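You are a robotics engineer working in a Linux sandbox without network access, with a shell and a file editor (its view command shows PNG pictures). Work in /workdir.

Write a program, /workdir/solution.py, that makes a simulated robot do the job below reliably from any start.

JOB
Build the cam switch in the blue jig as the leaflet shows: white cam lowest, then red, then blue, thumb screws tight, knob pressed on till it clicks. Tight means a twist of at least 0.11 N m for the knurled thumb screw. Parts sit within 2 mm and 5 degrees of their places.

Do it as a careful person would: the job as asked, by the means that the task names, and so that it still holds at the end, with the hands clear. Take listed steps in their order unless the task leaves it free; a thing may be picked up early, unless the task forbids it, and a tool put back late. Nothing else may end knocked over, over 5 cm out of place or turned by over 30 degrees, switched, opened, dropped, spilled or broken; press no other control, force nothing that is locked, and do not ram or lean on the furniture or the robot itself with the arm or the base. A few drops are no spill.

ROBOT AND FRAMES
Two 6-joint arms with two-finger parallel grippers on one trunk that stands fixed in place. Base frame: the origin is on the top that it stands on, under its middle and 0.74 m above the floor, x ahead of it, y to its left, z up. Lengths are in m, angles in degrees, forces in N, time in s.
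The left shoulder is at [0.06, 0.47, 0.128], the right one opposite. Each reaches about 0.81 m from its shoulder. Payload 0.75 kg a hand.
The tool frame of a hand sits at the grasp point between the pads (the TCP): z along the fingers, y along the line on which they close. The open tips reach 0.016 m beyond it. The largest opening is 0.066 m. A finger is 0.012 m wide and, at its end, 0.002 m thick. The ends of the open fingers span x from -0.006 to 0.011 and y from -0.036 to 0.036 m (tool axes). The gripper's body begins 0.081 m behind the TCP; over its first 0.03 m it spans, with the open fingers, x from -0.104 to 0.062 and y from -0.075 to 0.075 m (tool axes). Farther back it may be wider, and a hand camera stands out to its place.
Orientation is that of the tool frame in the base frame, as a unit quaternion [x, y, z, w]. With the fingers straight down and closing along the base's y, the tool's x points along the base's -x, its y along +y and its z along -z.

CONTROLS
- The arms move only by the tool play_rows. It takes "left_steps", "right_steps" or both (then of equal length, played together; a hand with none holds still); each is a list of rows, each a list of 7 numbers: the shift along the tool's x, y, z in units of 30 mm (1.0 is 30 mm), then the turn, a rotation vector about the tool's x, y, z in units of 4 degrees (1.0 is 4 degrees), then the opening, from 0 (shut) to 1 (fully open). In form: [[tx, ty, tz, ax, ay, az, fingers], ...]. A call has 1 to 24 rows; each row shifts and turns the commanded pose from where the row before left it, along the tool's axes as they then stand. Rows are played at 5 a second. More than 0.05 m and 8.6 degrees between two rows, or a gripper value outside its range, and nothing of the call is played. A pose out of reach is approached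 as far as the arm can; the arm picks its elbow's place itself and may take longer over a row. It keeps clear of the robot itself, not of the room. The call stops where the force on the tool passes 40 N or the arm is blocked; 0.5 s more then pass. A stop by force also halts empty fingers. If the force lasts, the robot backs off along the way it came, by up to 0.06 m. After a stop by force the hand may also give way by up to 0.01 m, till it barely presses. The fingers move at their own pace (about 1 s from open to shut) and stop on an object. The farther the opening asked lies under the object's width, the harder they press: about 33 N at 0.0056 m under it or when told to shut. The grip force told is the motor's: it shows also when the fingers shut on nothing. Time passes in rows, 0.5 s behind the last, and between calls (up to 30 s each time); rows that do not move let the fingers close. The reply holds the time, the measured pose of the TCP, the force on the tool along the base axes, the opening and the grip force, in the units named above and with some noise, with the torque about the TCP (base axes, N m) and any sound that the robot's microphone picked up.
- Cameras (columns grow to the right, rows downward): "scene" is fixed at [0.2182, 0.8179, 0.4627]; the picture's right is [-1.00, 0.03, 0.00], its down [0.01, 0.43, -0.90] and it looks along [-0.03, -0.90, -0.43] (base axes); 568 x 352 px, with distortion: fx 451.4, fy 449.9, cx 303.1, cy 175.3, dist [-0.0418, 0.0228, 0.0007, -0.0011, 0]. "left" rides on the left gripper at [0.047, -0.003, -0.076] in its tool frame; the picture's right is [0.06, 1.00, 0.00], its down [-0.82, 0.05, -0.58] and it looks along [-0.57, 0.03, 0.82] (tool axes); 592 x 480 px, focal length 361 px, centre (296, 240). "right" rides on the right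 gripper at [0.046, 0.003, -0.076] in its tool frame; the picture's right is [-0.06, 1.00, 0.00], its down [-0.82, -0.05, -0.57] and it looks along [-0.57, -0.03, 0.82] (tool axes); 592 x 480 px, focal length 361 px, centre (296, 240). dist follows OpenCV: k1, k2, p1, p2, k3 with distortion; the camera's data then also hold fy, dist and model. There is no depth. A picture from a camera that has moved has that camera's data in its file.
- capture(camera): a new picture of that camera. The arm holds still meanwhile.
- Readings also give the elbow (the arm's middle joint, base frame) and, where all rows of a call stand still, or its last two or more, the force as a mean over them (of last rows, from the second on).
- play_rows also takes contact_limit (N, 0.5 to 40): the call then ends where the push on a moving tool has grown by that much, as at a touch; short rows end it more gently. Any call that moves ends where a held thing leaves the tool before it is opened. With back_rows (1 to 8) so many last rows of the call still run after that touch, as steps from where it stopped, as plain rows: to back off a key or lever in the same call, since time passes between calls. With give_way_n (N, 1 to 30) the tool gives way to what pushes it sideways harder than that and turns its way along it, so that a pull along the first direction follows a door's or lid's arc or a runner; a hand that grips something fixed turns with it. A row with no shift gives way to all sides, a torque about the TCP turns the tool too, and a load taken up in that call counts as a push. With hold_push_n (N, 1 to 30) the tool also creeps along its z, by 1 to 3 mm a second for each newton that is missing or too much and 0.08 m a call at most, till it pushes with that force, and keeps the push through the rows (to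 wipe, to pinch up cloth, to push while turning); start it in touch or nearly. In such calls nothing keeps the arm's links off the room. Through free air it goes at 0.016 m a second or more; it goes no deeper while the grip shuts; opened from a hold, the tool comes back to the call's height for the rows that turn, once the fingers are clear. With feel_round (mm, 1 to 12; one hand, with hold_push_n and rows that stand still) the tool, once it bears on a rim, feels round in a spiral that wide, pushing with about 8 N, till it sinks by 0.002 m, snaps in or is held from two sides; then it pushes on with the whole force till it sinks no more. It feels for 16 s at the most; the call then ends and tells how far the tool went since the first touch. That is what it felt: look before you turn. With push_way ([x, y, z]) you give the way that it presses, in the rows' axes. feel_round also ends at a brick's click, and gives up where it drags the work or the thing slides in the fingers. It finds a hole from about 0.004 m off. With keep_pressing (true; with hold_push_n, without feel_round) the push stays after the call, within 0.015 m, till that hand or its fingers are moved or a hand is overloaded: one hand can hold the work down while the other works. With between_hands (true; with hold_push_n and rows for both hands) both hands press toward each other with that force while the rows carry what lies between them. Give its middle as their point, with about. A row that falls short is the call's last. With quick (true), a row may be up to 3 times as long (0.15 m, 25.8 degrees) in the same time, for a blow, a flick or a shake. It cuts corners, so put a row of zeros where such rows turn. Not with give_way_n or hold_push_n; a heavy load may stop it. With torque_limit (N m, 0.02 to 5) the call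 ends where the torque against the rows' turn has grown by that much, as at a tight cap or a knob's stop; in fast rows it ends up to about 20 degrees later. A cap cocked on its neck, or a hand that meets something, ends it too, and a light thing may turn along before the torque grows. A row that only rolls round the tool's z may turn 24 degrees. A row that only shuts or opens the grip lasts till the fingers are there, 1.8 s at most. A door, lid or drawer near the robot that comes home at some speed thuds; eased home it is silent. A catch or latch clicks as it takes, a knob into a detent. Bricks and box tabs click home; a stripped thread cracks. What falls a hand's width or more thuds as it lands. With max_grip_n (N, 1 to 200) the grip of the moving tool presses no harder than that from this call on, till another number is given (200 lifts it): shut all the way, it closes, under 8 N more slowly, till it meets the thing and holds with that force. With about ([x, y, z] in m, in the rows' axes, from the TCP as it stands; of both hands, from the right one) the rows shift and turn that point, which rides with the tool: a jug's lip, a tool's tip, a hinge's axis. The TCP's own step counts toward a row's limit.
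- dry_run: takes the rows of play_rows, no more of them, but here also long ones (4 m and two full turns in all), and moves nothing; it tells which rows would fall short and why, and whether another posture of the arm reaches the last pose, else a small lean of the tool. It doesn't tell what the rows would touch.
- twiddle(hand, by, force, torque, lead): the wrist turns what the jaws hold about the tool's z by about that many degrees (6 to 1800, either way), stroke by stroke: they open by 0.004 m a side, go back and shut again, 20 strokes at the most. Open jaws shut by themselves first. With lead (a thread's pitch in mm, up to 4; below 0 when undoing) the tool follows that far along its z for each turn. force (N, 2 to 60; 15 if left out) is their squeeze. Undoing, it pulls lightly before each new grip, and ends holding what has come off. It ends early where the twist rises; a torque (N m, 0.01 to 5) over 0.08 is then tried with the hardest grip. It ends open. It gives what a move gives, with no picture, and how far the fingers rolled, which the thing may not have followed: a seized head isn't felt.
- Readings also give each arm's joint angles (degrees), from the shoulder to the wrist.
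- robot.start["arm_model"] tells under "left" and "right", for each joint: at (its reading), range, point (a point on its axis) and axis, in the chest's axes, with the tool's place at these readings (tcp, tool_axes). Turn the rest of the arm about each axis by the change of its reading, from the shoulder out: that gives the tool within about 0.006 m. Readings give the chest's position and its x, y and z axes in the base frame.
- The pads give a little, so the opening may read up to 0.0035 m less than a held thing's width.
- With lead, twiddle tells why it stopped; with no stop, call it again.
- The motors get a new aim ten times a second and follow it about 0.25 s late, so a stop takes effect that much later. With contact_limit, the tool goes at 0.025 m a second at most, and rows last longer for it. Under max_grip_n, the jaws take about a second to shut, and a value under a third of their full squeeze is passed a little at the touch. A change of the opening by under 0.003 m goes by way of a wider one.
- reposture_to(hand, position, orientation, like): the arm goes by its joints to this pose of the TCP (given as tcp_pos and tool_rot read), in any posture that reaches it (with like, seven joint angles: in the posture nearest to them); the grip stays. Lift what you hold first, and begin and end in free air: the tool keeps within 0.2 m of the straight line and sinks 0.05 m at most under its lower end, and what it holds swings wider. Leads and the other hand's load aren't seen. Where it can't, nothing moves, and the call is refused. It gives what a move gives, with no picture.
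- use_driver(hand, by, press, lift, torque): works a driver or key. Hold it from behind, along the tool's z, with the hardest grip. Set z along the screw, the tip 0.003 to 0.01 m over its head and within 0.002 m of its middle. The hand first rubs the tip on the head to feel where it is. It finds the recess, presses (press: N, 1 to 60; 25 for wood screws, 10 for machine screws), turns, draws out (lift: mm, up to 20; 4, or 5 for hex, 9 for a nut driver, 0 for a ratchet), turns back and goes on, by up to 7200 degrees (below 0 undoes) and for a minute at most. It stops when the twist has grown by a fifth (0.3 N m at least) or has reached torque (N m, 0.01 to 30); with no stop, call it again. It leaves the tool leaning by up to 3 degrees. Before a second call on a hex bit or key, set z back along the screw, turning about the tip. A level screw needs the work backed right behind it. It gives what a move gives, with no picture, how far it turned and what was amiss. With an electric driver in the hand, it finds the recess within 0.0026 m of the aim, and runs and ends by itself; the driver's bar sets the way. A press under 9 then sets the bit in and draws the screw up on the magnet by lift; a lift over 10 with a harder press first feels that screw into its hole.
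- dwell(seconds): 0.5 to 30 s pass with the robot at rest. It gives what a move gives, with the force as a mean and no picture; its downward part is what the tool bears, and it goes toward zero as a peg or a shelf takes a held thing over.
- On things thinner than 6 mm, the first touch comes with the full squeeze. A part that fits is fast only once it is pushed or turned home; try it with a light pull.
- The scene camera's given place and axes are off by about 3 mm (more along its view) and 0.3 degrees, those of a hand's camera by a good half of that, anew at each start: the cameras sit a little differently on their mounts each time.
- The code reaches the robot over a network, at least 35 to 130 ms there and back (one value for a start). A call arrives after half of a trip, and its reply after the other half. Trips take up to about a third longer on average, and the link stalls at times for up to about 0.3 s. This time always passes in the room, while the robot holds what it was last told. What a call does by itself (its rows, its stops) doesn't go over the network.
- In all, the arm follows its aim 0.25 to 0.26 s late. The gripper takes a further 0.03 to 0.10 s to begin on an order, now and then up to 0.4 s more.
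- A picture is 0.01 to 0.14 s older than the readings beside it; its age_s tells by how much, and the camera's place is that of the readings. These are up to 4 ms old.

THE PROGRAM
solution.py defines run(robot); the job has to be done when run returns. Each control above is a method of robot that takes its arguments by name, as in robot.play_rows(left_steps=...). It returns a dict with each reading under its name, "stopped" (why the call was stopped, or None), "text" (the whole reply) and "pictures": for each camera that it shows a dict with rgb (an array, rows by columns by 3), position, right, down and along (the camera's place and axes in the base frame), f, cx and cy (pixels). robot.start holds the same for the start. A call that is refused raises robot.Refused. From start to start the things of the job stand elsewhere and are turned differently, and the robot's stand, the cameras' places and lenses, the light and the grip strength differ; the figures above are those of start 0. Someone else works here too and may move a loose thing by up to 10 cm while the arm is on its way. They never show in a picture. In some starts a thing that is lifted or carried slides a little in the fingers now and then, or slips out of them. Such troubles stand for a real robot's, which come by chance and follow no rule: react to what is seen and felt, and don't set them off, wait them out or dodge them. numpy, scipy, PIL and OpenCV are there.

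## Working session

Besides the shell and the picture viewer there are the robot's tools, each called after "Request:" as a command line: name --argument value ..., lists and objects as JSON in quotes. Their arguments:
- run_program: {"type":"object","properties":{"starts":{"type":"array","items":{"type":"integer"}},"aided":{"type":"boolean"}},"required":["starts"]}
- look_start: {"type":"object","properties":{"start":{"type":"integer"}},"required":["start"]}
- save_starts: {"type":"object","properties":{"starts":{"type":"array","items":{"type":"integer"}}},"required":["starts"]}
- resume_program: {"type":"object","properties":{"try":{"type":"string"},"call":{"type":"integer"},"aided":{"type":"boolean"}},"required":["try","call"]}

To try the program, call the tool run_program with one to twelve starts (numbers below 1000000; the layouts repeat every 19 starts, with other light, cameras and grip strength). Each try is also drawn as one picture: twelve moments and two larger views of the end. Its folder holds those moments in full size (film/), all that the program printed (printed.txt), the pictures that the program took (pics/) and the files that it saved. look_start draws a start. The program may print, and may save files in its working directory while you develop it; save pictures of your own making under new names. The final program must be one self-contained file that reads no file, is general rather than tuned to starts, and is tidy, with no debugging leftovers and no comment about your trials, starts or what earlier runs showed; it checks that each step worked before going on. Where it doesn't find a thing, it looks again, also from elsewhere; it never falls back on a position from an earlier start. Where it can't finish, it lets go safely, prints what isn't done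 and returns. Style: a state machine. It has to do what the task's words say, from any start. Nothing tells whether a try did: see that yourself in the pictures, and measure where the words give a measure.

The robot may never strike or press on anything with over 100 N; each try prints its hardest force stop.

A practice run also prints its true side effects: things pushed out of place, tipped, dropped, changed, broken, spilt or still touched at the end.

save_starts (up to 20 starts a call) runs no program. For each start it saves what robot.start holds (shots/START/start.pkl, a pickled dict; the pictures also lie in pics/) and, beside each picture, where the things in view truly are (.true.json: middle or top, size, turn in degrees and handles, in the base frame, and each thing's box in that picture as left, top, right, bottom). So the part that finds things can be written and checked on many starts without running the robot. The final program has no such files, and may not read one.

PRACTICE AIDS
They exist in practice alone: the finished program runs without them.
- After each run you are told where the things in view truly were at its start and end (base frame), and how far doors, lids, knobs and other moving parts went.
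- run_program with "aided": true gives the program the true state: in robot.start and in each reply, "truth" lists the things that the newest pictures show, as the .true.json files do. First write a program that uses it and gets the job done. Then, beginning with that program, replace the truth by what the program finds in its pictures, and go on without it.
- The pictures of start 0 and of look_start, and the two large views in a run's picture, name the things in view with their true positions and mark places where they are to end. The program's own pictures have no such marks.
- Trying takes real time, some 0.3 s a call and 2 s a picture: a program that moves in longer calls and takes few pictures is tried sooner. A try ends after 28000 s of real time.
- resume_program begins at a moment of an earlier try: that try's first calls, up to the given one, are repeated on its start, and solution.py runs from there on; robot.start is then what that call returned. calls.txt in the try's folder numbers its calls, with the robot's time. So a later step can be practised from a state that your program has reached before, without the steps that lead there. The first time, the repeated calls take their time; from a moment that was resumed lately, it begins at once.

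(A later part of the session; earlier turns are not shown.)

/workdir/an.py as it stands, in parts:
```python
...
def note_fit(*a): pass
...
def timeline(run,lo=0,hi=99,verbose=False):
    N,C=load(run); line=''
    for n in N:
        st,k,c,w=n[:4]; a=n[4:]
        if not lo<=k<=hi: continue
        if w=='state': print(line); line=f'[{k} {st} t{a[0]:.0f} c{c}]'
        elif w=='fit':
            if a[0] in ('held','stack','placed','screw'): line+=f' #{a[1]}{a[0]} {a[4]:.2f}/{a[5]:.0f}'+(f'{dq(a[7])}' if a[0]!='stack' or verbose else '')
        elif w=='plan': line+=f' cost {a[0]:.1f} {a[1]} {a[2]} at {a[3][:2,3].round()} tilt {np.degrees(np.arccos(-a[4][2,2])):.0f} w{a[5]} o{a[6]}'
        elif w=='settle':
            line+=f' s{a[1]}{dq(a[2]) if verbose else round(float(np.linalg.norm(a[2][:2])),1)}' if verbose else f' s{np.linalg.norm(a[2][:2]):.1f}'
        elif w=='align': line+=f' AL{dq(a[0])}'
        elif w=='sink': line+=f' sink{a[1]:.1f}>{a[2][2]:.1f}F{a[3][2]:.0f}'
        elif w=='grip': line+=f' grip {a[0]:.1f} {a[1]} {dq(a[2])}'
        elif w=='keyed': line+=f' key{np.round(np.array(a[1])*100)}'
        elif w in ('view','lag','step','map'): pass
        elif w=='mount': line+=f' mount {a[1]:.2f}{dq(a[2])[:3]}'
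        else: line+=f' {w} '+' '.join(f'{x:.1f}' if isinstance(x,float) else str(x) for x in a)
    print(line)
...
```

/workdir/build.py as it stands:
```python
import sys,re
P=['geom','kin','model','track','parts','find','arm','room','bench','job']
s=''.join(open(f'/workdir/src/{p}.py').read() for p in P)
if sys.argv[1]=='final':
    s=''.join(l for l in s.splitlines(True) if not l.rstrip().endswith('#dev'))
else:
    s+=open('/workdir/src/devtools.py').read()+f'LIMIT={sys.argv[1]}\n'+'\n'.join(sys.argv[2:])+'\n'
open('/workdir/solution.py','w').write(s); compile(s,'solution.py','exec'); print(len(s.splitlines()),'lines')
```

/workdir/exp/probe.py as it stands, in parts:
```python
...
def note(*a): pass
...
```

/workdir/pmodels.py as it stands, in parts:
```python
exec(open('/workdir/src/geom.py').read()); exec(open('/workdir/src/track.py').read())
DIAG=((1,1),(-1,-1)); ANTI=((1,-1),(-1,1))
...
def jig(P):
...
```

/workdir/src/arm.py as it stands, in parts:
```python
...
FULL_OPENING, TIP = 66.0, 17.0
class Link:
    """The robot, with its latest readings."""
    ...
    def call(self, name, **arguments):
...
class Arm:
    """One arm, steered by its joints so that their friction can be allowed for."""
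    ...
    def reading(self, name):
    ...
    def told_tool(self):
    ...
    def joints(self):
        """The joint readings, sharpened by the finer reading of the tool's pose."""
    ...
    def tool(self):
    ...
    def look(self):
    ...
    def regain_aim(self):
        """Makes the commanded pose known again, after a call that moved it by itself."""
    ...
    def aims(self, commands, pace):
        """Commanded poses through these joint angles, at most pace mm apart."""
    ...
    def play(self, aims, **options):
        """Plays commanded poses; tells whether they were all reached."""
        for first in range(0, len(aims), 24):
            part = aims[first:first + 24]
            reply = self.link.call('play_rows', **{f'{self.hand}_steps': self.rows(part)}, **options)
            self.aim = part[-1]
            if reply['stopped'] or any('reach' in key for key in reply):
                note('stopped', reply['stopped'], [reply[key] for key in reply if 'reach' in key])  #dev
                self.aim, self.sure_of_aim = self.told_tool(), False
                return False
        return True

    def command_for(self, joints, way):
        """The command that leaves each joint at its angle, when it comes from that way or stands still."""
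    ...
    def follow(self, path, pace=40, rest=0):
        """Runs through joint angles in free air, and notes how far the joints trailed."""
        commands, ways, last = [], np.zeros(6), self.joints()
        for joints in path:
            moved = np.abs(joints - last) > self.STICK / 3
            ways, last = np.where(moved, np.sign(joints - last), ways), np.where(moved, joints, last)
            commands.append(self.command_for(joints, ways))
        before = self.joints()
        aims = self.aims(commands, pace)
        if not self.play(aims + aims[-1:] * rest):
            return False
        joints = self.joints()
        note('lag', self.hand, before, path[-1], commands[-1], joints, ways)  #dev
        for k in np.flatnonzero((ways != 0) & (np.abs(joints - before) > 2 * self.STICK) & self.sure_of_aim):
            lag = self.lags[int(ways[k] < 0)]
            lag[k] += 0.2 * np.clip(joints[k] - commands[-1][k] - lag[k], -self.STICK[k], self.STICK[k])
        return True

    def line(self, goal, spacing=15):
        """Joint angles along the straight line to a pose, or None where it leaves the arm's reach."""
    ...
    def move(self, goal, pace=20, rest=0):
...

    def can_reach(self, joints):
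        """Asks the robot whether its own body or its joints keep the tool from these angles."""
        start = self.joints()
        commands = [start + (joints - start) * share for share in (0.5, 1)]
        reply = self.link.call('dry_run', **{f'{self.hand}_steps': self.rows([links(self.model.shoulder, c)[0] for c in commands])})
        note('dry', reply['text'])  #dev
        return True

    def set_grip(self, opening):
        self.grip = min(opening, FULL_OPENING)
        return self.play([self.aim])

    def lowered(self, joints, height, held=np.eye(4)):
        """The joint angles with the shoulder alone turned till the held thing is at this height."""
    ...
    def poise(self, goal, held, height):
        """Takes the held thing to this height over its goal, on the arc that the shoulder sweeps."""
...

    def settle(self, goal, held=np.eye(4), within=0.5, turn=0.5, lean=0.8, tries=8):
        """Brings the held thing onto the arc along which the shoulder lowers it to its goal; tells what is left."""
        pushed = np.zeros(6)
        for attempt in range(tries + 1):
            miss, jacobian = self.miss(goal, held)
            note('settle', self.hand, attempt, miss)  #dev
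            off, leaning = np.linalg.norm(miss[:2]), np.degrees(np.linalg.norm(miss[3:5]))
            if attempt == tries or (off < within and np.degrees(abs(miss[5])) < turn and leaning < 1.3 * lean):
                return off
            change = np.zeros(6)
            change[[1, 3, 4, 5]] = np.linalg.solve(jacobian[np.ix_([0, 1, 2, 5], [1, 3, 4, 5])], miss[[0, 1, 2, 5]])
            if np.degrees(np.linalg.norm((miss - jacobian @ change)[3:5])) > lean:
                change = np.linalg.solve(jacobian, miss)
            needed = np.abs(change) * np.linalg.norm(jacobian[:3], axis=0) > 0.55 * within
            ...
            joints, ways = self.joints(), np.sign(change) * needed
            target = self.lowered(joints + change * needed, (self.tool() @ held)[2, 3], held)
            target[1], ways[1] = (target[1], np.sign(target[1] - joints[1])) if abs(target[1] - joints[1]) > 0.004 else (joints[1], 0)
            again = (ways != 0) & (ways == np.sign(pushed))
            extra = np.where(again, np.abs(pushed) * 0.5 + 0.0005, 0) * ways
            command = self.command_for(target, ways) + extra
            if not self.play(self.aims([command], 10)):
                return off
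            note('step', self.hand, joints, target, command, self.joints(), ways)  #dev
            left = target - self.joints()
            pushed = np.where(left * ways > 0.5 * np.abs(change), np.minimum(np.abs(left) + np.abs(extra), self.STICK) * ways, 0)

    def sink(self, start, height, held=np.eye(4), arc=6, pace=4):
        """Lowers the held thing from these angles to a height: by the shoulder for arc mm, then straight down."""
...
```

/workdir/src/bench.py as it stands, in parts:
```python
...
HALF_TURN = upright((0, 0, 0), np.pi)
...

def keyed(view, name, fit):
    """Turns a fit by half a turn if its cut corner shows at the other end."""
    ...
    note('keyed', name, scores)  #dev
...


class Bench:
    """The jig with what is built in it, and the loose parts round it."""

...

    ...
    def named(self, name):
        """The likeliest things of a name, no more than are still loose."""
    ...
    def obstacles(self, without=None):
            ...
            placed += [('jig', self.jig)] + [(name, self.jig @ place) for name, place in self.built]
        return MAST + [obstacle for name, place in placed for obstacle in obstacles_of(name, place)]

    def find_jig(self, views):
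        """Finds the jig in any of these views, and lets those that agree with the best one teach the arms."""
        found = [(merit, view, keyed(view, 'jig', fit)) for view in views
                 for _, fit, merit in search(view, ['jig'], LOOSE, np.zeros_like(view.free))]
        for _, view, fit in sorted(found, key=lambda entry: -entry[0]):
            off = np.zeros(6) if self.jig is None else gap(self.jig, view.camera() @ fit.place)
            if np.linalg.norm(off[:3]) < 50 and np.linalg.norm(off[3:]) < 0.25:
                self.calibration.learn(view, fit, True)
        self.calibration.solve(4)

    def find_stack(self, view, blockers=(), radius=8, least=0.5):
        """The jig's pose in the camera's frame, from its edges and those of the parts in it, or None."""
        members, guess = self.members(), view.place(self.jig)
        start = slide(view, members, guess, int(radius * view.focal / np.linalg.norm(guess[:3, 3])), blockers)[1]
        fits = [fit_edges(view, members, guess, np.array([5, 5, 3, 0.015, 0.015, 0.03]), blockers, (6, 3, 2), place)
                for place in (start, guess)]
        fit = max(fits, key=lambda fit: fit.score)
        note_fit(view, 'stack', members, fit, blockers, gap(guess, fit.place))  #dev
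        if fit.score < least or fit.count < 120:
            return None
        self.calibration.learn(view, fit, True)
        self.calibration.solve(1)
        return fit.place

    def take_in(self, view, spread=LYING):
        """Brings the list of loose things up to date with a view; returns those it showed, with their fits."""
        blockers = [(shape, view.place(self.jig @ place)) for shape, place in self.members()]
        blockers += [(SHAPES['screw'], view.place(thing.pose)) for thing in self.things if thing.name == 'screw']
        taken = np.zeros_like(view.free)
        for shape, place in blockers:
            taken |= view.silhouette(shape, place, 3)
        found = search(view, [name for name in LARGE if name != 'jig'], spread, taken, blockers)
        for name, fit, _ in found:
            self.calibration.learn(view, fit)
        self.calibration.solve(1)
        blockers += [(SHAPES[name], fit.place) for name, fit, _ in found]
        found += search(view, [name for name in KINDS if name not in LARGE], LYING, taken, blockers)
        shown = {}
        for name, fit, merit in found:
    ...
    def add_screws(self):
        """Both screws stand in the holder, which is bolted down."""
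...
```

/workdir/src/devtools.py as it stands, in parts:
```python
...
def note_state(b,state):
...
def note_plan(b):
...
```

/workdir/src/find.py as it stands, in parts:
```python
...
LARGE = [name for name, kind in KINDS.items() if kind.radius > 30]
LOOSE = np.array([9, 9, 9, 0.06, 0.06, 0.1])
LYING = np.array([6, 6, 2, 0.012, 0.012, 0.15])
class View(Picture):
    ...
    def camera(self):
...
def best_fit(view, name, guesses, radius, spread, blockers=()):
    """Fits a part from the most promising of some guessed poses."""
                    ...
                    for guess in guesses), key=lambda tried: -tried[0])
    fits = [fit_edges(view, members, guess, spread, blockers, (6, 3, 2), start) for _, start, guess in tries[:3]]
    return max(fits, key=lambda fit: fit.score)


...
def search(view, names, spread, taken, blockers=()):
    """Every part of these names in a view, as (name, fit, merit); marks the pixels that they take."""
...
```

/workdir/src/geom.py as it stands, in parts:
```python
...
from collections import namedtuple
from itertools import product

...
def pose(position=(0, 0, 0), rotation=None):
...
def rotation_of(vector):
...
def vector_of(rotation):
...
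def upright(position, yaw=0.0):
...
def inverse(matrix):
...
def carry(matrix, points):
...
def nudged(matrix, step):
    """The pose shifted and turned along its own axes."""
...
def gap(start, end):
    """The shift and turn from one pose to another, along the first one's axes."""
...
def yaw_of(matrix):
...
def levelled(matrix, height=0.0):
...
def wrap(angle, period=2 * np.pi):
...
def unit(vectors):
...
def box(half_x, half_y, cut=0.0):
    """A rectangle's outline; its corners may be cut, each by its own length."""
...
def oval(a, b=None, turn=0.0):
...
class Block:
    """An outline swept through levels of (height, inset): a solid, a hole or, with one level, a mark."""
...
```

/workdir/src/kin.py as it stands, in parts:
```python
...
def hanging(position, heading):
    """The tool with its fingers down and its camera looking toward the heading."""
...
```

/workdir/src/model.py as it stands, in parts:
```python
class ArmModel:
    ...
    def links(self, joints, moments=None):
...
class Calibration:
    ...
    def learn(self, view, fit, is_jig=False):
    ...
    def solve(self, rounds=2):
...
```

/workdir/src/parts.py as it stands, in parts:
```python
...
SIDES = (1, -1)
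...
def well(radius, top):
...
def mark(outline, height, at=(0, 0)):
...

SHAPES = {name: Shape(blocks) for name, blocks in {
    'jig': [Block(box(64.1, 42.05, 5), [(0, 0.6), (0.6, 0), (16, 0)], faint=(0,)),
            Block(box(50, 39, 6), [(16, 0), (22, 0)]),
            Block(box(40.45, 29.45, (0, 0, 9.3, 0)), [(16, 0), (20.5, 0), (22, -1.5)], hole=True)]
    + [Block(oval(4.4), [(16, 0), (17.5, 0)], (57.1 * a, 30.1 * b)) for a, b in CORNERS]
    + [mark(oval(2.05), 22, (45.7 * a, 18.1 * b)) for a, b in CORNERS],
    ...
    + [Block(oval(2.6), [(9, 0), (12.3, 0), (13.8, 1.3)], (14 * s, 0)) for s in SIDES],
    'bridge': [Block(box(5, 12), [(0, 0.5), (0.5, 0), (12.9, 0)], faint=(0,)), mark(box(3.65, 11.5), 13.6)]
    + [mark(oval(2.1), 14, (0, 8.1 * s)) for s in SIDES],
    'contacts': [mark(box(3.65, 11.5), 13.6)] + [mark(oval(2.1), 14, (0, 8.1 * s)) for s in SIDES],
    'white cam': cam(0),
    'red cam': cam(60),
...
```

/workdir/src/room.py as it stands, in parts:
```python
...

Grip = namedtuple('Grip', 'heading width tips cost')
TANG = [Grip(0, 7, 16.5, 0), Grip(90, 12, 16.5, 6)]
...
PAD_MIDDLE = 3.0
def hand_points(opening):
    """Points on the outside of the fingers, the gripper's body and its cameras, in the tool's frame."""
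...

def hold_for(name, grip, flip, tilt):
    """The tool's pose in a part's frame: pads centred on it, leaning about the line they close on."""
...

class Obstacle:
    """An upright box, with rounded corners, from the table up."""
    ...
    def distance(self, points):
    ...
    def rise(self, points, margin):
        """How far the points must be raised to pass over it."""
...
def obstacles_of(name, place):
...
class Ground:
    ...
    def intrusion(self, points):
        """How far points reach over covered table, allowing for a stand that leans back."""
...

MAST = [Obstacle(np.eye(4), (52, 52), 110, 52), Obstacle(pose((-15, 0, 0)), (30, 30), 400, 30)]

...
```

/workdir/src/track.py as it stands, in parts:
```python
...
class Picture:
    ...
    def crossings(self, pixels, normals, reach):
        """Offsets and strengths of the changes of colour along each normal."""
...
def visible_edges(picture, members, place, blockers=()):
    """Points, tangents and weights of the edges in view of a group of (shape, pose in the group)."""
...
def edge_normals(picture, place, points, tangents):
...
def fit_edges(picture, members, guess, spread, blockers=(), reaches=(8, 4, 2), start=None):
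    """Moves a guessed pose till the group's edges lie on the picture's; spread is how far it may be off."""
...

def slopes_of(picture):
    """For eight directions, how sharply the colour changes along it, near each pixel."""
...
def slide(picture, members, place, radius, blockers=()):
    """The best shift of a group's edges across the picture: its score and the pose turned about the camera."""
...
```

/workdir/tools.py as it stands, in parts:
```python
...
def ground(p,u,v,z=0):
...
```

```bash
cd /workdir && export OMP_NUM_THREADS=1
python - <<'E'
import re
def sub(f,a,b,n=1):
    s=open(f).read(); assert a in s,(f,a[:60]); open(f,'w').write(s.replace(a,b) if n==0 else s.replace(a,b,n))
sub('src/parts.py',"""    'bridge': [Block(box(5, 12), [(0, 0.5), (0.5, 0), (12.9, 0)], faint=(0,)), mark(box(3.65, 11.5), 13.6)]
    + [mark(oval(2.1), 14, (0, 8.1 * s)) for s in SIDES],
    'contacts': [mark(box(3.65, 11.5), 13.6)] + [mark(oval(2.1), 14, (0, 8.1 * s)) for s in SIDES],
""","""    'bridge': [Block(box(5.05, 12.05), [(0, 0), (12, 0)])] + CONTACTS,
    'contacts': CONTACTS,
""")
sub('src/parts.py',"SHAPES = {name","CONTACTS = [mark(box(3.7, 11.6), 12.6)] + [mark(oval(2), 13.6, (0, 8.15 * s)) for s in SIDES]\nSHAPES = {name")
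sub('src/track.py',"def slopes_of(",'''def best_of(fits):
    return max(fits, key=lambda fit: fit.score)


def polished(picture, members, guess, spread, fit, blockers=()):
    """Tries to better a fit from poses tipped a little each way."""
    for _ in range(3):
        better = best_of(fit_edges(picture, members, guess, spread, blockers, (8, 4, 2), nudged(fit.place, [0, 0, 0, a, b, 0]))
                         for a, b in ((0, 0), (0.06, 0), (-0.06, 0), (0, 0.06), (0, -0.06)))
        if better.score < fit.score + 0.01:
            break
        fit = better
    return fit


def slopes_of(''')
sub('src/find.py',"""    fits = [fit_edges(view, members, guess, spread, blockers, (6, 3, 2), start) for _, start, guess in tries[:3]]
    return max(fits, key=lambda fit: fit.score)
""","""    fit, guess = max(((fit_edges(view, members, guess, spread, blockers, (6, 3, 2), start), guess)
                      for _, start, guess in tries[:3]), key=lambda tried: tried[0].score)
    return polished(view, members, guess, spread, fit, blockers) if name in LARGE and 0.5 < fit.score < 0.8 else fit
""")
s=open('src/bench.py').read()
a=s.index('def keyed'); b=s.index('class Bench')
s=s[:a]+'''def key_evidence(view, name, place):
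    """How much better the cut corner shows where this pose has it than at the other end."""
    members, sides = [(SHAPES[name], np.eye(4))], []
    for turned in (place, place @ HALF_TURN):
        points, tangents, _ = visible_edges(view, members, turned)
        apart = np.linalg.norm(points[:, None] * (-1, -1, 1) - SHAPES[name].points, axis=2).min(1, initial=9) > 1.2
        if apart.any():
            offsets, strengths = view.crossings(*edge_normals(view, turned, points[apart], tangents[apart]), 3)
            sides.append(((np.minimum(1, strengths / 5) * np.exp(-0.5 * (offsets / 1.2) ** 2)).max(1) - 0.5).sum())
        else:
            sides.append(0.0)
    note('keyed', name, np.array(sides) / 100)  #dev
    return sides[0] - sides[1]


def keyed(view, name, fit):
    """Turns a fit by half a turn if its cut corner shows at the other end."""
    if key_evidence(view, name, fit.place) >= 0:
        return fit
    return fit_edges(view, [(SHAPES[name], np.eye(4))], fit.place @ HALF_TURN, LOOSE, (), (3, 2))


'''+s[b:]
a=s.index('    def find_jig'); b=s.index('    def take_in')
s=s[:a]+'''    def find_jig(self, views):
        """Finds the jig in any of these views, and lets those that agree with the best one teach the arms."""
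        found = [(merit, view, keyed(view, 'jig', fit)) for view in views
                 for _, fit, merit in search(view, ['jig'], LOOSE, np.zeros_like(view.free))]
        for _, view, fit in sorted(found, key=lambda entry: -entry[0]):
            off = np.zeros(6) if self.jig is None else gap(self.jig, view.camera() @ fit.place)
            if np.linalg.norm(off[:3]) < 50 and np.linalg.norm(off[3:]) < 0.25:
                self.calibration.learn(view, fit, True)
        self.calibration.solve(4)

    def find_empty_jig(self, view):
        """Looks for the jig where it should be, allowing for an arm that is not yet known well."""
        guesses = [view.place(self.jig @ upright((0, 0, 0), turn)) for turn in np.radians([0, 3, -3, 6, -6])]
        fit = best_fit(view, 'jig', guesses, 35, LOOSE)
        note_fit(view, 'stack', self.members(), fit, (), gap(guesses[0], fit.place))  #dev
        if fit.score < 0.72 or fit.count < 700:
            return False
        self.calibration.learn(view, fit, True)
        self.calibration.solve(4)
        return True

    def find_stack(self, view, blockers=()):
        """The fit of the jig and the parts in it; a good one also teaches the arm."""
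        members, guess, spread = self.members(), view.place(self.jig), np.array([3, 3, 2, 0.012, 0.012, 0.02])
        fit = fit_edges(view, members, guess, spread, blockers, (5, 3, 2))
        for radius in (5, 20):
            start = slide(view, members, guess, int(radius * view.focal / np.linalg.norm(guess[:3, 3])), blockers)[1]
            other = fit_edges(view, members, guess, spread * (1 if radius == 5 else 3), blockers, (6, 3, 2), start)
            fit = other if other.score > fit.score + 0.004 * radius and other.count > 10 * radius else fit
            if fit.score > 0.55:
                break
        note_fit(view, 'stack', members, fit, blockers, gap(guess, fit.place))  #dev
        if fit.score > 0.5 and fit.count > 120:
            self.calibration.learn(view, fit, True)
            self.calibration.solve(1)
        return fit

'''+s[b:]
s=s.replace("return MAST + [obstacle for","return [obstacle for")
open('src/bench.py','w').write(s)

s=open('src/room.py').read()
a=s.index("Grip = namedtuple"); b=s.index("ROUND =")
s=s[:a]+'''Grip = namedtuple('Grip', 'heading width tips leeway cost')
TANG = [Grip(0, 7, 16.5, 4, 0), Grip(90, 12, 16.5, 3, 6)]
GRIPS = {
    'foot': [Grip(0, 58, 9, 10, 0), Grip(90, 58, 9.5, 10, 4)],
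    'deck': [Grip(0, 58, 6, 10, 0), Grip(90, 58, 6, 10, 4)],
    'housing': [Grip(0, 58, 4, 10, 0), Grip(90, 58, 4, 10, 4)],
    'plate': [Grip(0, 58, 2.5, 10, 0), Grip(90, 58, 2.5, 10, 4)],
    'bridge': [Grip(0, 24, 6, 3.5, 0), Grip(90, 10, 6, 9, 4)],
    'white cam': TANG, 'red cam': TANG, 'blue cam': TANG,
    'star wheel': [Grip(0, 7, 31, 4, 0), Grip(90, 12, 31, 3, 6)],
    'dial ring': [Grip(0, 41, 2.5, 0, 0), Grip(45, 41, 2.5, 0, 0), Grip(90, 41, 2.5, 0, 2)],
    'knob': [Grip(90, 12.4, 14.5, 0, 0), Grip(0, 40, 14.5, 0, 8)],
    'screw': [Grip(heading, 15.6, 91, 0, 0) for heading in range(0, 180, 30)],
}
'''+s[b:]
a=s.index("def hold_for"); b=s.index("class Obstacle")
s=s[:a]+'''def holds_for(name):
    """Ways to hold a part, as (cost, width, the tool's pose in the part's frame)."""
    for grip, flip, tilt, side in product(GRIPS[name], (0, 180), (0, 15, -15, 30, -30, 45, -45), (0, 1, -1)):
        if (side and not grip.leeway) or (tilt and name == 'screw'):
            continue
        lean = np.radians(tilt)
        height = grip.tips + 4 * np.cos(lean) + max(0.0, 6 * abs(np.sin(lean)) - 1.2)
        pads = nudged(hanging((0, 0, height), np.radians(grip.heading + flip)), [side * grip.leeway, 0, 0, 0, lean, 0])
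        hold = pads @ pose((0 if name == 'screw' else -PAD_MIDDLE, 0, 4 - TIP))
        yield grip.cost + abs(tilt) / 2 + 8 * abs(side), grip.width, hold


'''+s[b:]
a=s.index("MAST = [")
s=s[:a]+'''MAST = [Obstacle(pose((x, 0, 0)), (radius, radius), top, radius)
        for x, radius, top in ((0, 52, 50), (0, 33, 100), (-12, 24, 150), (-30, 24, 200), (-47, 24, 250), (-70, 30, 400))]
OPEN_HAND = hand_points(FULL_OPENING)


def clearance(points, obstacles):
    return min(obstacle.distance(points) for obstacle in obstacles)


def routes(arm, goal, points, obstacles):
    """Ever wider ways, as joint angles, that take the hand round the mast and over the obstacles to a pose."""
    start, first, last = arm.tool(), arm.joints(), arm.model.joints(goal)
    if last is None:
        return
    way = (goal - start)[:3, 3]
    count = int(max(np.linalg.norm(way) / 25, abs(last[5] - first[5]) / 0.13)) + 2
    shares = np.linspace(0, 1, count + 1)
    turns = [arm.model.tool(first + (last - first) * share)[:3, :3] for share in shares]
    middle = (start + goal)[:3, 3] * (0.5, 0.5, 0)
    outward = unit(unit(middle) + unit(X * 300 - middle) * (middle[0] < 150))
    wanted = min([22] + [clearance(carry(end, OPEN_HAND), MAST) - 3 for end in (start, goal)])
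    for bulge in (0, 20, 45, 75, 110, 150, 200):
        poses = [pose(start[:3, 3] + way * share + outward * bulge * np.sin(np.pi * share), turn)
                 for share, turn in zip(shares, turns)]
        if bulge < 150 and min(clearance(carry(place, OPEN_HAND), MAST) for place in poses) < wanted:
            continue
        heights = np.array([place[2, 3] + max(obstacle.rise(carry(place, points), 16) for obstacle in obstacles)
                            for place in poses])
        heights = np.maximum(heights, min(start[2, 3], goal[2, 3]))
        heights[[0, -1]] = np.maximum(heights[[0, -1]], (start[2, 3], goal[2, 3]))
        apart = np.linalg.norm([[(a - b)[:2, 3] for a in poses] for b in poses], axis=2)
        heights = (heights - 0.8 * np.maximum(apart - 30, 0)).max(1)
        for place, height in zip(poses, heights):
            place[2, 3] = height
        corner = poses[:1] * 2 * int(heights[0] > start[2, 3] + 8)
        path = [arm.model.joints(place) for place in corner + poses[1:] + poses[-1:] * int(heights[-1] > goal[2, 3] + 8)]
        yield [joints for joints in path if joints is not None] + [last]
'''
open('src/room.py','w').write(s)

s=open('src/arm.py').read()
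a=s.index("    def can_reach"); b=s.index("    def set_grip")
s=s[:a]+'''    def allows(self, path):
        """Asks the robot whether it would follow these joint angles without meeting itself."""
        some = path[:-2:len(path) // 22 + 1] + path[-2:]
        rows = self.rows([links(self.model.shoulder, joints - self.lags.mean(0))[0] for joints in some])
        try:
            return 'fall short' not in self.link.call('dry_run', **{f'{self.hand}_steps': rows})['text']
        except self.link.robot.Refused:
            return False

'''+s[b:]
s=s.replace("""    def settle(self, goal, held=np.eye(4), within=0.5, turn=0.5, lean=0.8, tries=8):
        \"\"\"Brings the held thing onto the arc along which the shoulder lowers it to its goal; tells what is left.\"\"\"
        pushed = np.zeros(6)
        for attempt in range(tries + 1):
            miss, jacobian = self.miss(goal, held)
            note('settle', self.hand, attempt, miss)  #dev
            off, leaning = np.linalg.norm(miss[:2]), np.degrees(np.linalg.norm(miss[3:5]))
            if attempt == tries or (off < within and np.degrees(abs(miss[5])) < turn and leaning < 1.3 * lean):
                return off
""","""    def settle(self, goal, held=np.eye(4), over=0.0, within=0.5, turn=0.5, lean=0.8, tries=8):
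        \"\"\"Brings the held thing, at least so far over its goal, onto the arc that the shoulder lowers it on.\"\"\"
        pushed = np.zeros(6)
        for attempt in range(tries + 1):
            miss, jacobian = self.miss(goal, held)
            level = (self.tool() @ held)[2, 3]
            note('settle', self.hand, attempt, miss, level - goal[2, 3])  #dev
            off, leaning = np.linalg.norm(miss[:2]), np.degrees(np.linalg.norm(miss[3:5]))
            if level < goal[2, 3] + over:
                level = goal[2, 3] + over + 3
            elif off < within and np.degrees(abs(miss[5])) < turn and leaning < 1.3 * lean:
                return True
            if attempt == tries:
                return False
""")
s=s.replace("""            target = self.lowered(joints + change * needed, (self.tool() @ held)[2, 3], held)
""","""            target = self.lowered(joints + change * needed, level, held)
""")
s=s.replace("""            extra = np.where(again, np.abs(pushed) * 0.5 + 0.0005, 0) * ways
""","""            extra = np.where(again, np.abs(pushed) * 0.5 + 0.0005, 0.0008) * ways
""")
s=s.replace("""            if not self.play(self.aims([command], 10)):
                return off
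""","""            if not self.play(self.aims([command], 10)):
                return False
""")
s=s.replace("""np.where(left * ways > 0.5 * np.abs(change),""","""np.where(left * ways > 0.5 * np.abs(target - joints),""")
s=s.replace("""            lag[k] += 0.2 * np.clip(joints[k] - commands[-1][k] - lag[k], -self.STICK[k], self.STICK[k])
""","""            lag[k] += 0.2 * np.clip(joints[k] - commands[-1][k] - lag[k], -self.STICK[k], self.STICK[k])
        band = np.maximum(self.lags[1] - self.lags[0], self.STICK)
        self.lags = self.lags.mean(0) + np.outer((-0.5, 0.5), band)
""")
s=s.replace("""        \"\"\"Plays commanded poses; tells whether they were all reached.\"\"\"
""","""        \"\"\"Plays commanded poses; tells whether they were all reached.\"\"\"
        if not self.sure_of_aim:
            self.regain_aim()
""")
open('src/arm.py','w').write(s)
E
grep -n "sure_of_aim" src/*.py
```

```text
src/arm.py:29:        self.aim, self.sure_of_aim, self.grip = self.told_tool(), False, FULL_OPENING
src/arm.py:72:        self.sure_of_aim = True
src/arm.py:95:        if not self.sure_of_aim:
src/arm.py:103:                self.aim, self.sure_of_aim = self.told_tool(), False
src/arm.py:124:        for k in np.flatnonzero((ways != 0) & (np.abs(joints - before) > 2 * self.STICK) & self.sure_of_aim):
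src/job.py:41:        if not arm.sure_of_aim:
src/job.py:255:            arm.aim, arm.sure_of_aim, arm.grip = arm.told_tool(), False, arm.opening()
src/job.py:264:        arm.aim, arm.sure_of_aim = arm.told_tool(), False
src/job.py:269:        if arm.sure_of_aim:
```

```bash
cd /workdir && export OMP_NUM_THREADS=1; python - <<'E'
def sub(f,a,b):
    s=open(f).read(); assert a in s,(f,a[:60]); open(f,'w').write(s.replace(a,b,1))
sub('src/arm.py',"""        if not self.sure_of_aim:
            self.regain_aim()
        for first""","""        for first""")
sub('src/geom.py',"from itertools import product","from itertools import islice, product")
sub('an.py',"""f' s{np.linalg.norm(a[2][:2]):.1f}'
""","""f' s{np.linalg.norm(a[2][:2]):.1f}'+(f'@{a[3]:.0f}' if len(a)>3 and a[1]==0 else '')
""")
E
cat > src/job.py <<'E'

# ---------------------------------------------------------------- the job

Plan = namedtuple('Plan', 'cost arm thing hold width opening seat')
SURVEY = [(25, 290, 25), (55, 370, 0), (85, 290, 0), (100, 170, 0), (55, 200, 10)]
JUST_TAKEN = np.array([2, 0.4, 0.6, 0.01, 0.01, 0.02])
STEADY = np.array([1, 0.3, 0.25, 0.005, 0.005, 0.01])
SLID = np.array([4, 0.4, 4, 0.012, 0.12, 0.02])


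def raised(place, by):
    return pose((0, 0, by)) @ place


def hovering(pick):
    """From where the hand looks at what it is about to take."""
    return raised(pick, 17) @ pose((0, 0, -28))


def crowding(room):
    """The cost of having only so many mm of room."""
    return 0.0 if room > 10 else 0.5 * (10 - room) + 4 * max(0, 4 - room) + 20 * max(0, 1 - room)


def strain(arm, tool):
    """The cost of a posture: a wrist turned far from its middle, or the hand close to the mast."""
    roll = np.degrees(abs(arm.model.joints(tool)[5]))
    return max(0.0, roll - 45) / 15 + max(0.0, roll - 140) + max(0.0, 12 - clearance(carry(tool, OPEN_HAND), MAST))


class Builder:
    """The state machine: each state does one thing, checks it and returns the next state."""

    def __init__(self, robot):
        self.link = Link(robot)
        self.arms = [Arm(self.link, hand) for hand in ('left', 'right')]
        self.bench = Bench([arm.model for arm in self.arms])
        self.plan = self.held = None
        self.attempts = 0

    def run(self):
        state = self.survey
        while state is not None:
            note_state(self, state)  #dev
            state = state()

    @property
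    def step(self):
        return STEPS[len(self.bench.built)]

    # -- getting about

    def way(self, arm, goal, onward=()):
        """A route to a pose, and through others after it, that the robot would follow; or None."""
        if not arm.sure_of_aim:
            arm.regain_aim()
        points = hand_points(max(arm.opening(), arm.grip))
        if self.held is not None and arm is self.plan.arm:
            points = np.vstack([points, carry(self.held, SHAPES[self.step.name].points[::5])])
        beyond = [arm.model.joints(place) for place in onward]
        tried = islice(routes(arm, goal, points, self.bench.obstacles()), 3)
        return next((path for path in tried if arm.allows(path + beyond)), None)

    def travel(self, arm, goal):
        path = self.way(arm, goal)
        return path is not None and arm.follow(path, 40, 1)

    def park(self, arm):
        goal = hanging((290, 450 * arm.side, 200), 0)
        return np.linalg.norm((arm.tool() - goal)[:3, 3]) < 40 or self.travel(arm, goal)

    def visit(self, arm, point, back=45, height=150, turn=0):
        """Takes a hand to where its camera has a point in view; tells whether it got there."""
        toward = point - arm.model.shoulder
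        heading = np.arctan2(toward[1], toward[0]) + np.radians(turn)
        return self.travel(arm, hanging((point[0], point[1], height), heading) @ pose((back, 0, 0)))

    # -- planning

    def plans(self, thing):
        """Ways to take a thing and to set it in its seat."""
        step, around = self.step, self.bench.obstacles(thing) + MAST
        standing = MAST + [obstacle for name, place in self.bench.built if name == 'screw' and step.name != 'screw'
                           for obstacle in obstacles_of(name, self.bench.jig @ place)]
        turns = {'foot': (0,), 'screw': range(0, 360, 45)}.get(step.name, (0, 180))
        for arm, (cost, width, hold) in product(self.arms, holds_for(step.name)):
            pick = thing.pose @ hold
            if any(arm.model.joints(place) is None for place in (pick, hovering(pick), raised(pick, 65))):
                continue
            openings = [min(width + spare, FULL_OPENING) for spare in (12, 7)]
            rooms = [crowding(clearance(carry(pick, hand_points(opening)), around)) + 3 * k
                     for k, opening in enumerate(openings)]
            cost += min(rooms) + strain(arm, pick) + np.linalg.norm(pick[:3, 3] - arm.model.shoulder) / 40
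            cost += min(30, self.bench.ground.intrusion(carry(pick, OPEN_HAND)) / 2)
            for turn in turns:
                seat = upright(step.seat, np.radians(turn))
                put = self.bench.jig @ seat @ hold
                if cost < 150 and all(arm.model.joints(raised(put, by)) is not None for by in (0, step.mouth + 30)):
                    extra = 2 * strain(arm, put) + crowding(clearance(carry(put, hand_points(openings[1])), standing))
                    yield Plan(cost + extra, arm, thing, hold, width, openings[int(np.argmin(rooms))], seat)

    def feasible(self, plan):
        pick, put = plan.thing.pose @ plan.hold, self.bench.jig @ plan.seat @ plan.hold
        return (self.way(plan.arm, hovering(pick), [raised(pick, 17), pick]) is not None
                and self.way(plan.arm, raised(put, self.step.mouth + 25), [put]) is not None)

    # -- seeing

    def fit_held(self, view, spread=STEADY):
        """Brings the held part's pose in the hand up to date; tells whether it was seen."""
        members, guess = [(SHAPES[self.step.name], np.eye(4))], inverse(view.mount) @ self.held
        axes = np.kron(np.eye(2), self.held[:3, :3])
        tight, loose = (axes.T @ np.diag(1 / np.square(sizes)) @ axes for sizes in (spread, SLID))
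        fit = best_of(fit_edges(view, members, guess, tight, (), (5, 3, 2), start)
                      for start in (guess, slide(view, members, guess, 8)[1]))
        moved = np.linalg.norm(gap(guess, fit.place)[:3]) > (0.5 if spread is STEADY else 2.5)
        if moved or fit.score < 0.6:
            tipped = [inverse(view.mount) @ pose((0, 0, 12 + down), rotation_of(Y * tip)) @ pose((0, 0, -12)) @ self.held
                      for down, tip in product((0, 3, 6), np.radians([0, 4, -4, 9, -9, 15, -15]))]
            other = best_of(fit_edges(view, members, guess, loose, (), (5, 3, 2), slide(view, members, start, 20)[1])
                            for start in tipped)
            note('doubt', fit.score, other.score, gap(self.held, view.mount @ other.place))  #dev
            fit = other if other.score > fit.score + 0.02 else fit
        note_fit(view, 'held', members, fit, (), gap(guess, fit.place))  #dev
        if fit.score > 0.5 and (moved or spread is not STEADY or np.linalg.norm(gap(guess, fit.place)[:3]) > 0.5):
            self.held = view.mount @ fit.place
        return fit.score > 0.45

    def sight_seat(self):
        """Looks at the held part and the stack together; the seat's pose as this arm reckons it, or None."""
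        view = self.plan.arm.look()
        if not self.fit_held(view):
            return None
        stack = self.bench.find_stack(view, [(SHAPES[self.step.name], inverse(view.mount) @ self.held)])
        if stack.score < 0.45 and stack.count > 300:
            return None
        seat = (view.camera() @ stack.place if stack.score > 0.5 and stack.count > 120 else self.bench.jig) @ self.plan.seat
        if self.step.name == 'screw':
            seat = seat @ upright((0, 0, 0), yaw_of(inverse(seat) @ self.plan.arm.tool() @ self.held))
        return seat

    def find_screw(self, view, thing):
        """The fit of a screw that stands, perhaps leaning, in the holder."""
        holder = self.bench.named('holder')[0]
        stand = best_fit(view, 'holder', [view.place(holder.pose)], 8, LYING)
        note_fit(view, 'holder', [(SHAPES['holder'], np.eye(4))], stand, (), 0)  #dev
        base = stand.place if stand.score > 0.5 else view.place(holder.pose)
        members, guess = [(SHAPES['screw'], np.eye(4))], base @ inverse(holder.pose) @ thing.pose
        fit = best_of(fit_edges(view, members, guess, np.array([1, 1, 0.7, 0.04, 0.04, 1e-3]), [(SHAPES['holder'], base)],
                                (8, 4, 2), nudged(guess, [0, 0, 0, a, b, 0]))
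                      for a, b in ((0, 0), (0.03, 0), (-0.03, 0), (0, 0.03), (0, -0.03)))
        note_fit(view, 'screw', members, fit, [(SHAPES['holder'], base)], gap(guess, fit.place))  #dev
        return fit

    def holding(self):
        return abs(self.plan.arm.opening() + 1.2 - self.plan.width) < 2.5

    # -- states

    def survey(self):
        """Looks over the table with both hands' cameras."""
        self.views = []
        for arm in self.arms:
            arm.regain_aim()
            for angle, reach, turn in SURVEY:
                heading = -arm.side * np.radians(angle)
                position = arm.model.shoulder * (1, 1, 0) + (reach * np.cos(heading), reach * np.sin(heading), 190)
                arm.move(nudged(hanging(position, heading - arm.side * np.radians(turn)), [0, 0, 0, 0, 0.21, 0]), 45, 1)
                self.views.append(arm.look())
        self.bench.find_jig(self.views)
        return self.give_up if self.bench.jig is None else self.calibrate

    def calibrate(self):
        """Each hand looks at the jig from close by; then the earlier pictures are read again."""
        rough = len(self.bench.calibration.sightings)
        for arm in self.arms:
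            self.park(arm)
        for arm in self.arms:
            good = 0
            for back, height, turn in ((45, 150, 0), (60, 130, 35), (60, 130, -35), (80, 180, 0), (45, 150, 70), (45, 150, -70)):
                if good < 2 and self.visit(arm, self.bench.jig[:3, 3], back, height, turn * arm.side):
                    self.views.append(arm.look())
                    good += self.bench.find_empty_jig(self.views[-1])
            self.park(arm)
            if not good:
                return self.give_up
        del self.bench.calibration.sightings[:rough]
        self.bench.calibration.solve(4)
        self.bench.find_jig(self.views[:2 * len(SURVEY)])
        for view in self.views:
            self.bench.take_in(view)
        self.bench.add_screws()
        return self.choose

    def choose(self):
        if len(self.bench.built) >= LIMIT: return dev_end(self)  #dev
        if len(self.bench.built) == len(STEPS):
            return self.finish
        self.attempts += 1
        plans = sorted((plan for thing in self.bench.named(self.step.name) for plan in self.plans(thing)), key=lambda plan: plan.cost)
        plan = next(filter(self.feasible, plans[:80]), None)
        if plan is None or self.attempts > 3:
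            return self.give_up
        self.plan = plan
        note_plan(self)  #dev
        for arm in self.arms:
            if arm is not plan.arm:
                self.park(arm)
        return self.approach

    def approach(self):
        arm, thing = self.plan.arm, self.plan.thing
        arm.grip, before = FULL_OPENING, thing.pose
        hover = hovering(before @ self.plan.hold)
        if not (thing.name in LARGE and self.travel(arm, hover @ pose((18, 0, 0))) or self.travel(arm, hover)):
            return self.choose
        view = arm.look()
        if thing.name == 'screw':
            fit = self.find_screw(view, thing)
            self.target = view.camera() @ fit.place
            return self.grasp if fit.score > 0.5 else self.choose
        fit = self.bench.take_in(view).get(thing)
        if fit is None or thing.name != self.step.name:
            return self.choose
        place = view.camera() @ fit.place
        self.target = levelled(place, place[2, 3])
        if abs(wrap(yaw_of(place) - yaw_of(before))) > np.pi / 2 and thing.name != 'foot':
            self.target = self.target @ HALF_TURN
        off = gap(before, self.target)
        return self.grasp if np.linalg.norm(off[:2]) < 6 and abs(off[5]) < 0.15 else self.choose

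    def grasp(self):
        arm, plan, shape = self.plan.arm, self.plan, SHAPES[self.step.name]
        clear = min(shape.high[2] + TIP - plan.hold[2, 3], 14) + 4
        arm.grip = plan.opening
        if not arm.poise(self.target @ plan.hold, np.eye(4), clear + 2):
            return self.let_go
        view = arm.look()
        spread = np.array([3, 3, 0.7, 0.006, 0.006, 1e-3 if shape is SHAPES['screw'] else 0.05])
        fit = best_fit(view, self.step.name, [view.place(self.target)], 3, spread)
        note_fit(view, 'near', [(shape, np.eye(4))], fit, (), gap(view.place(self.target), fit.place))  #dev
        if fit.score < 0.5:
            return self.let_go
        self.target = view.camera() @ fit.place
        pick = self.target @ plan.hold
        arm.settle(pick, over=clear - 3, within=1.1, turn=1.5, lean=1.2, tries=4)
        start = arm.joints()
        arm.sink(start, pick[2, 3], arc=clear + 8, pace=6)
        over = arm.tool()[2, 3] - pick[2, 3]
        if over > 1.2:
            arm.sink(start, pick[2, 3] - min(over, 3), arc=clear + 8)
        held, nominal = inverse(arm.tool()) @ self.target, inverse(plan.hold)
        tipped = vector_of(held[:3, :3] @ nominal[:3, :3].T)[1]
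        self.held = pose((held[0, 3], 0, held[2, 3]), rotation_of(Y * tipped) @ nominal[:3, :3])
        arm.set_grip(0)
        note('grip', arm.opening(), arm.reading('gripper_force'), gap(nominal, held))  #dev
        if not self.holding():
            return self.let_go
        self.bench.things.remove(plan.thing)
        lift = 55 if self.step.name == 'screw' else 25
        arm.move(self.target @ pose((0, 0, lift)) @ inverse(self.target) @ arm.tool(), 12, 1)
        if not self.holding() or not self.fit_held(arm.look(), JUST_TAKEN):
            return self.give_up
        return self.bring

    def bring(self):
        arm = self.plan.arm
        over = raised(self.bench.jig @ self.plan.seat, self.step.mouth + 22)
        if not self.travel(arm, over @ inverse(self.held)) or not self.holding():
            return self.give_up
        seat = self.sight_seat()
        if seat is None:
            return self.give_up
        arm.poise(raised(seat, self.step.mouth - 1), self.held, 10)
        return self.align

    def align(self):
        arm = self.plan.arm
        for _ in range(5):
            self.seat = self.sight_seat()
            if self.seat is None or not self.holding():
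                return self.give_up
            goal = raised(self.seat, self.step.mouth - 1)
            if arm.settle(goal, self.held, 2.5, 0.65, 0.8, 1.0, 0):
                break
            arm.settle(goal, self.held, 4)
        return self.insert

    def insert(self):
        arm, step = self.plan.arm, self.step
        start, level = arm.joints(), self.seat[2, 3]
        lowest = carry(inverse(self.held), [(-3, 0, TIP), (9, 0, TIP)])[:, 2].min()
        floor = {'bridge': step.mouth - lowest, 'screw': 9}.get(step.name, 0)
        arc = (arm.tool() @ self.held)[2, 3] - level - step.mouth + 3
        for depth in np.linspace(step.mouth - 3, floor - 2.5, int((step.mouth - floor) / 5) + 2):
            arm.sink(start, level + depth, self.held, arc)
            height = (arm.tool() @ self.held)[2, 3] - level
            if height > depth + 4.5:
                break
        note('inserted', height, floor)  #dev
        self.sight_seat()  #dev
        if height > floor + 2.5 and step.name != 'knob':
            self.attempts += 1
            if self.attempts > 5:
                return self.give_up
            arm.move(raised(arm.tool(), step.mouth + 8 - height), 8)
            arm.poise(raised(self.seat, step.mouth - 1), self.held, 10)
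            return self.align
        return {'screw': self.tighten, 'knob': self.press}.get(step.name, self.release)

    def tighten(self):
        arm = self.plan.arm
        for _ in range(4):
            reply = self.link.call('twiddle', hand=arm.hand, by=1800, force=15, torque=0.16, lead=0.8)
            note('twiddle', {k: v for k, v in reply.items() if not k.startswith(('left_', 'right_', 'chest', 'pict', 'text'))}, (arm.tool() @ self.held)[2, 3])  #dev
            arm.aim, arm.sure_of_aim, arm.grip = arm.told_tool(), False, arm.opening()
            if 'twist' in reply['text']:
                break
        return self.release

    def press(self):
        arm = self.plan.arm
        reply = self.link.call('play_rows', **{f'{arm.hand}_steps': arm.rows([arm.aim] * 12)}, hold_push_n=25)
        note('press', {k: v for k, v in reply.items() if not k.startswith(('left_', 'right_', 'chest', 'pict', 'text'))}, (arm.tool() @ self.held)[2, 3])  #dev
        arm.aim, arm.sure_of_aim = arm.told_tool(), False
        return self.release

    def release(self):
        arm = self.plan.arm
        if arm.sure_of_aim:
            arm.play(arm.aims([arm.command_for(arm.joints(), np.zeros(6))], 5))
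        arm.set_grip(self.plan.width + 8)
        self.held = None
        arm.move(raised(arm.tool(), 26), 8)
        arm.grip = FULL_OPENING
        for back in (40, 20, 0):
            path = arm.line(raised(arm.tool(), 28) @ pose((back, 0, 0)))
            if path and arm.allows(path):
                arm.follow(path, 15, 1)
                break
        return self.check

    def check(self):
        view, name = self.plan.arm.look(), self.step.name
        members = [(SHAPES['contacts' if name == 'bridge' else name], np.eye(4))]
        stack = self.bench.find_stack(view, [(SHAPES[name], view.place(self.bench.jig @ self.plan.seat))])
        base = stack.place if stack.score > 0.5 else view.place(self.bench.jig)
        blockers = [(shape, base @ place) for shape, place in self.bench.members()]
        guess = base @ self.plan.seat
        fit = best_of(fit_edges(view, members, guess, np.array([0.5, 0.5, 5, 0.03, 0.03, 0.08]), blockers, (5, 3, 2),
                                guess @ pose((0, 0, by))) for by in (0, 3, 6, 10, 14))
        off = gap(guess, fit.place)
        note_fit(view, 'placed', members, fit, blockers, off)  #dev
        if (abs(off[2]) > 3.5 or fit.score < 0.5) and name not in ('screw', 'knob'):
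            return self.give_up
        self.bench.built.append((name, self.plan.seat))
        self.attempts = 0
        return self.choose

    def let_go(self):
        arm = self.plan.arm
        arm.set_grip(self.plan.opening)
        self.held = None
        arm.move(hovering(arm.tool()), 10)
        return self.choose

    def give_up(self):
        print('Not done:', ', '.join(step.name for step in STEPS[len(self.bench.built):]))
        return None

    def finish(self):
        for arm in self.arms:
            self.park(arm)
        return None


def run(robot):
    Builder(robot).run()
E
cat >> src/devtools.py <<'E'
def dev_end(b): return b.finish
E
python build.py 99
```

```text
1603 lines
```

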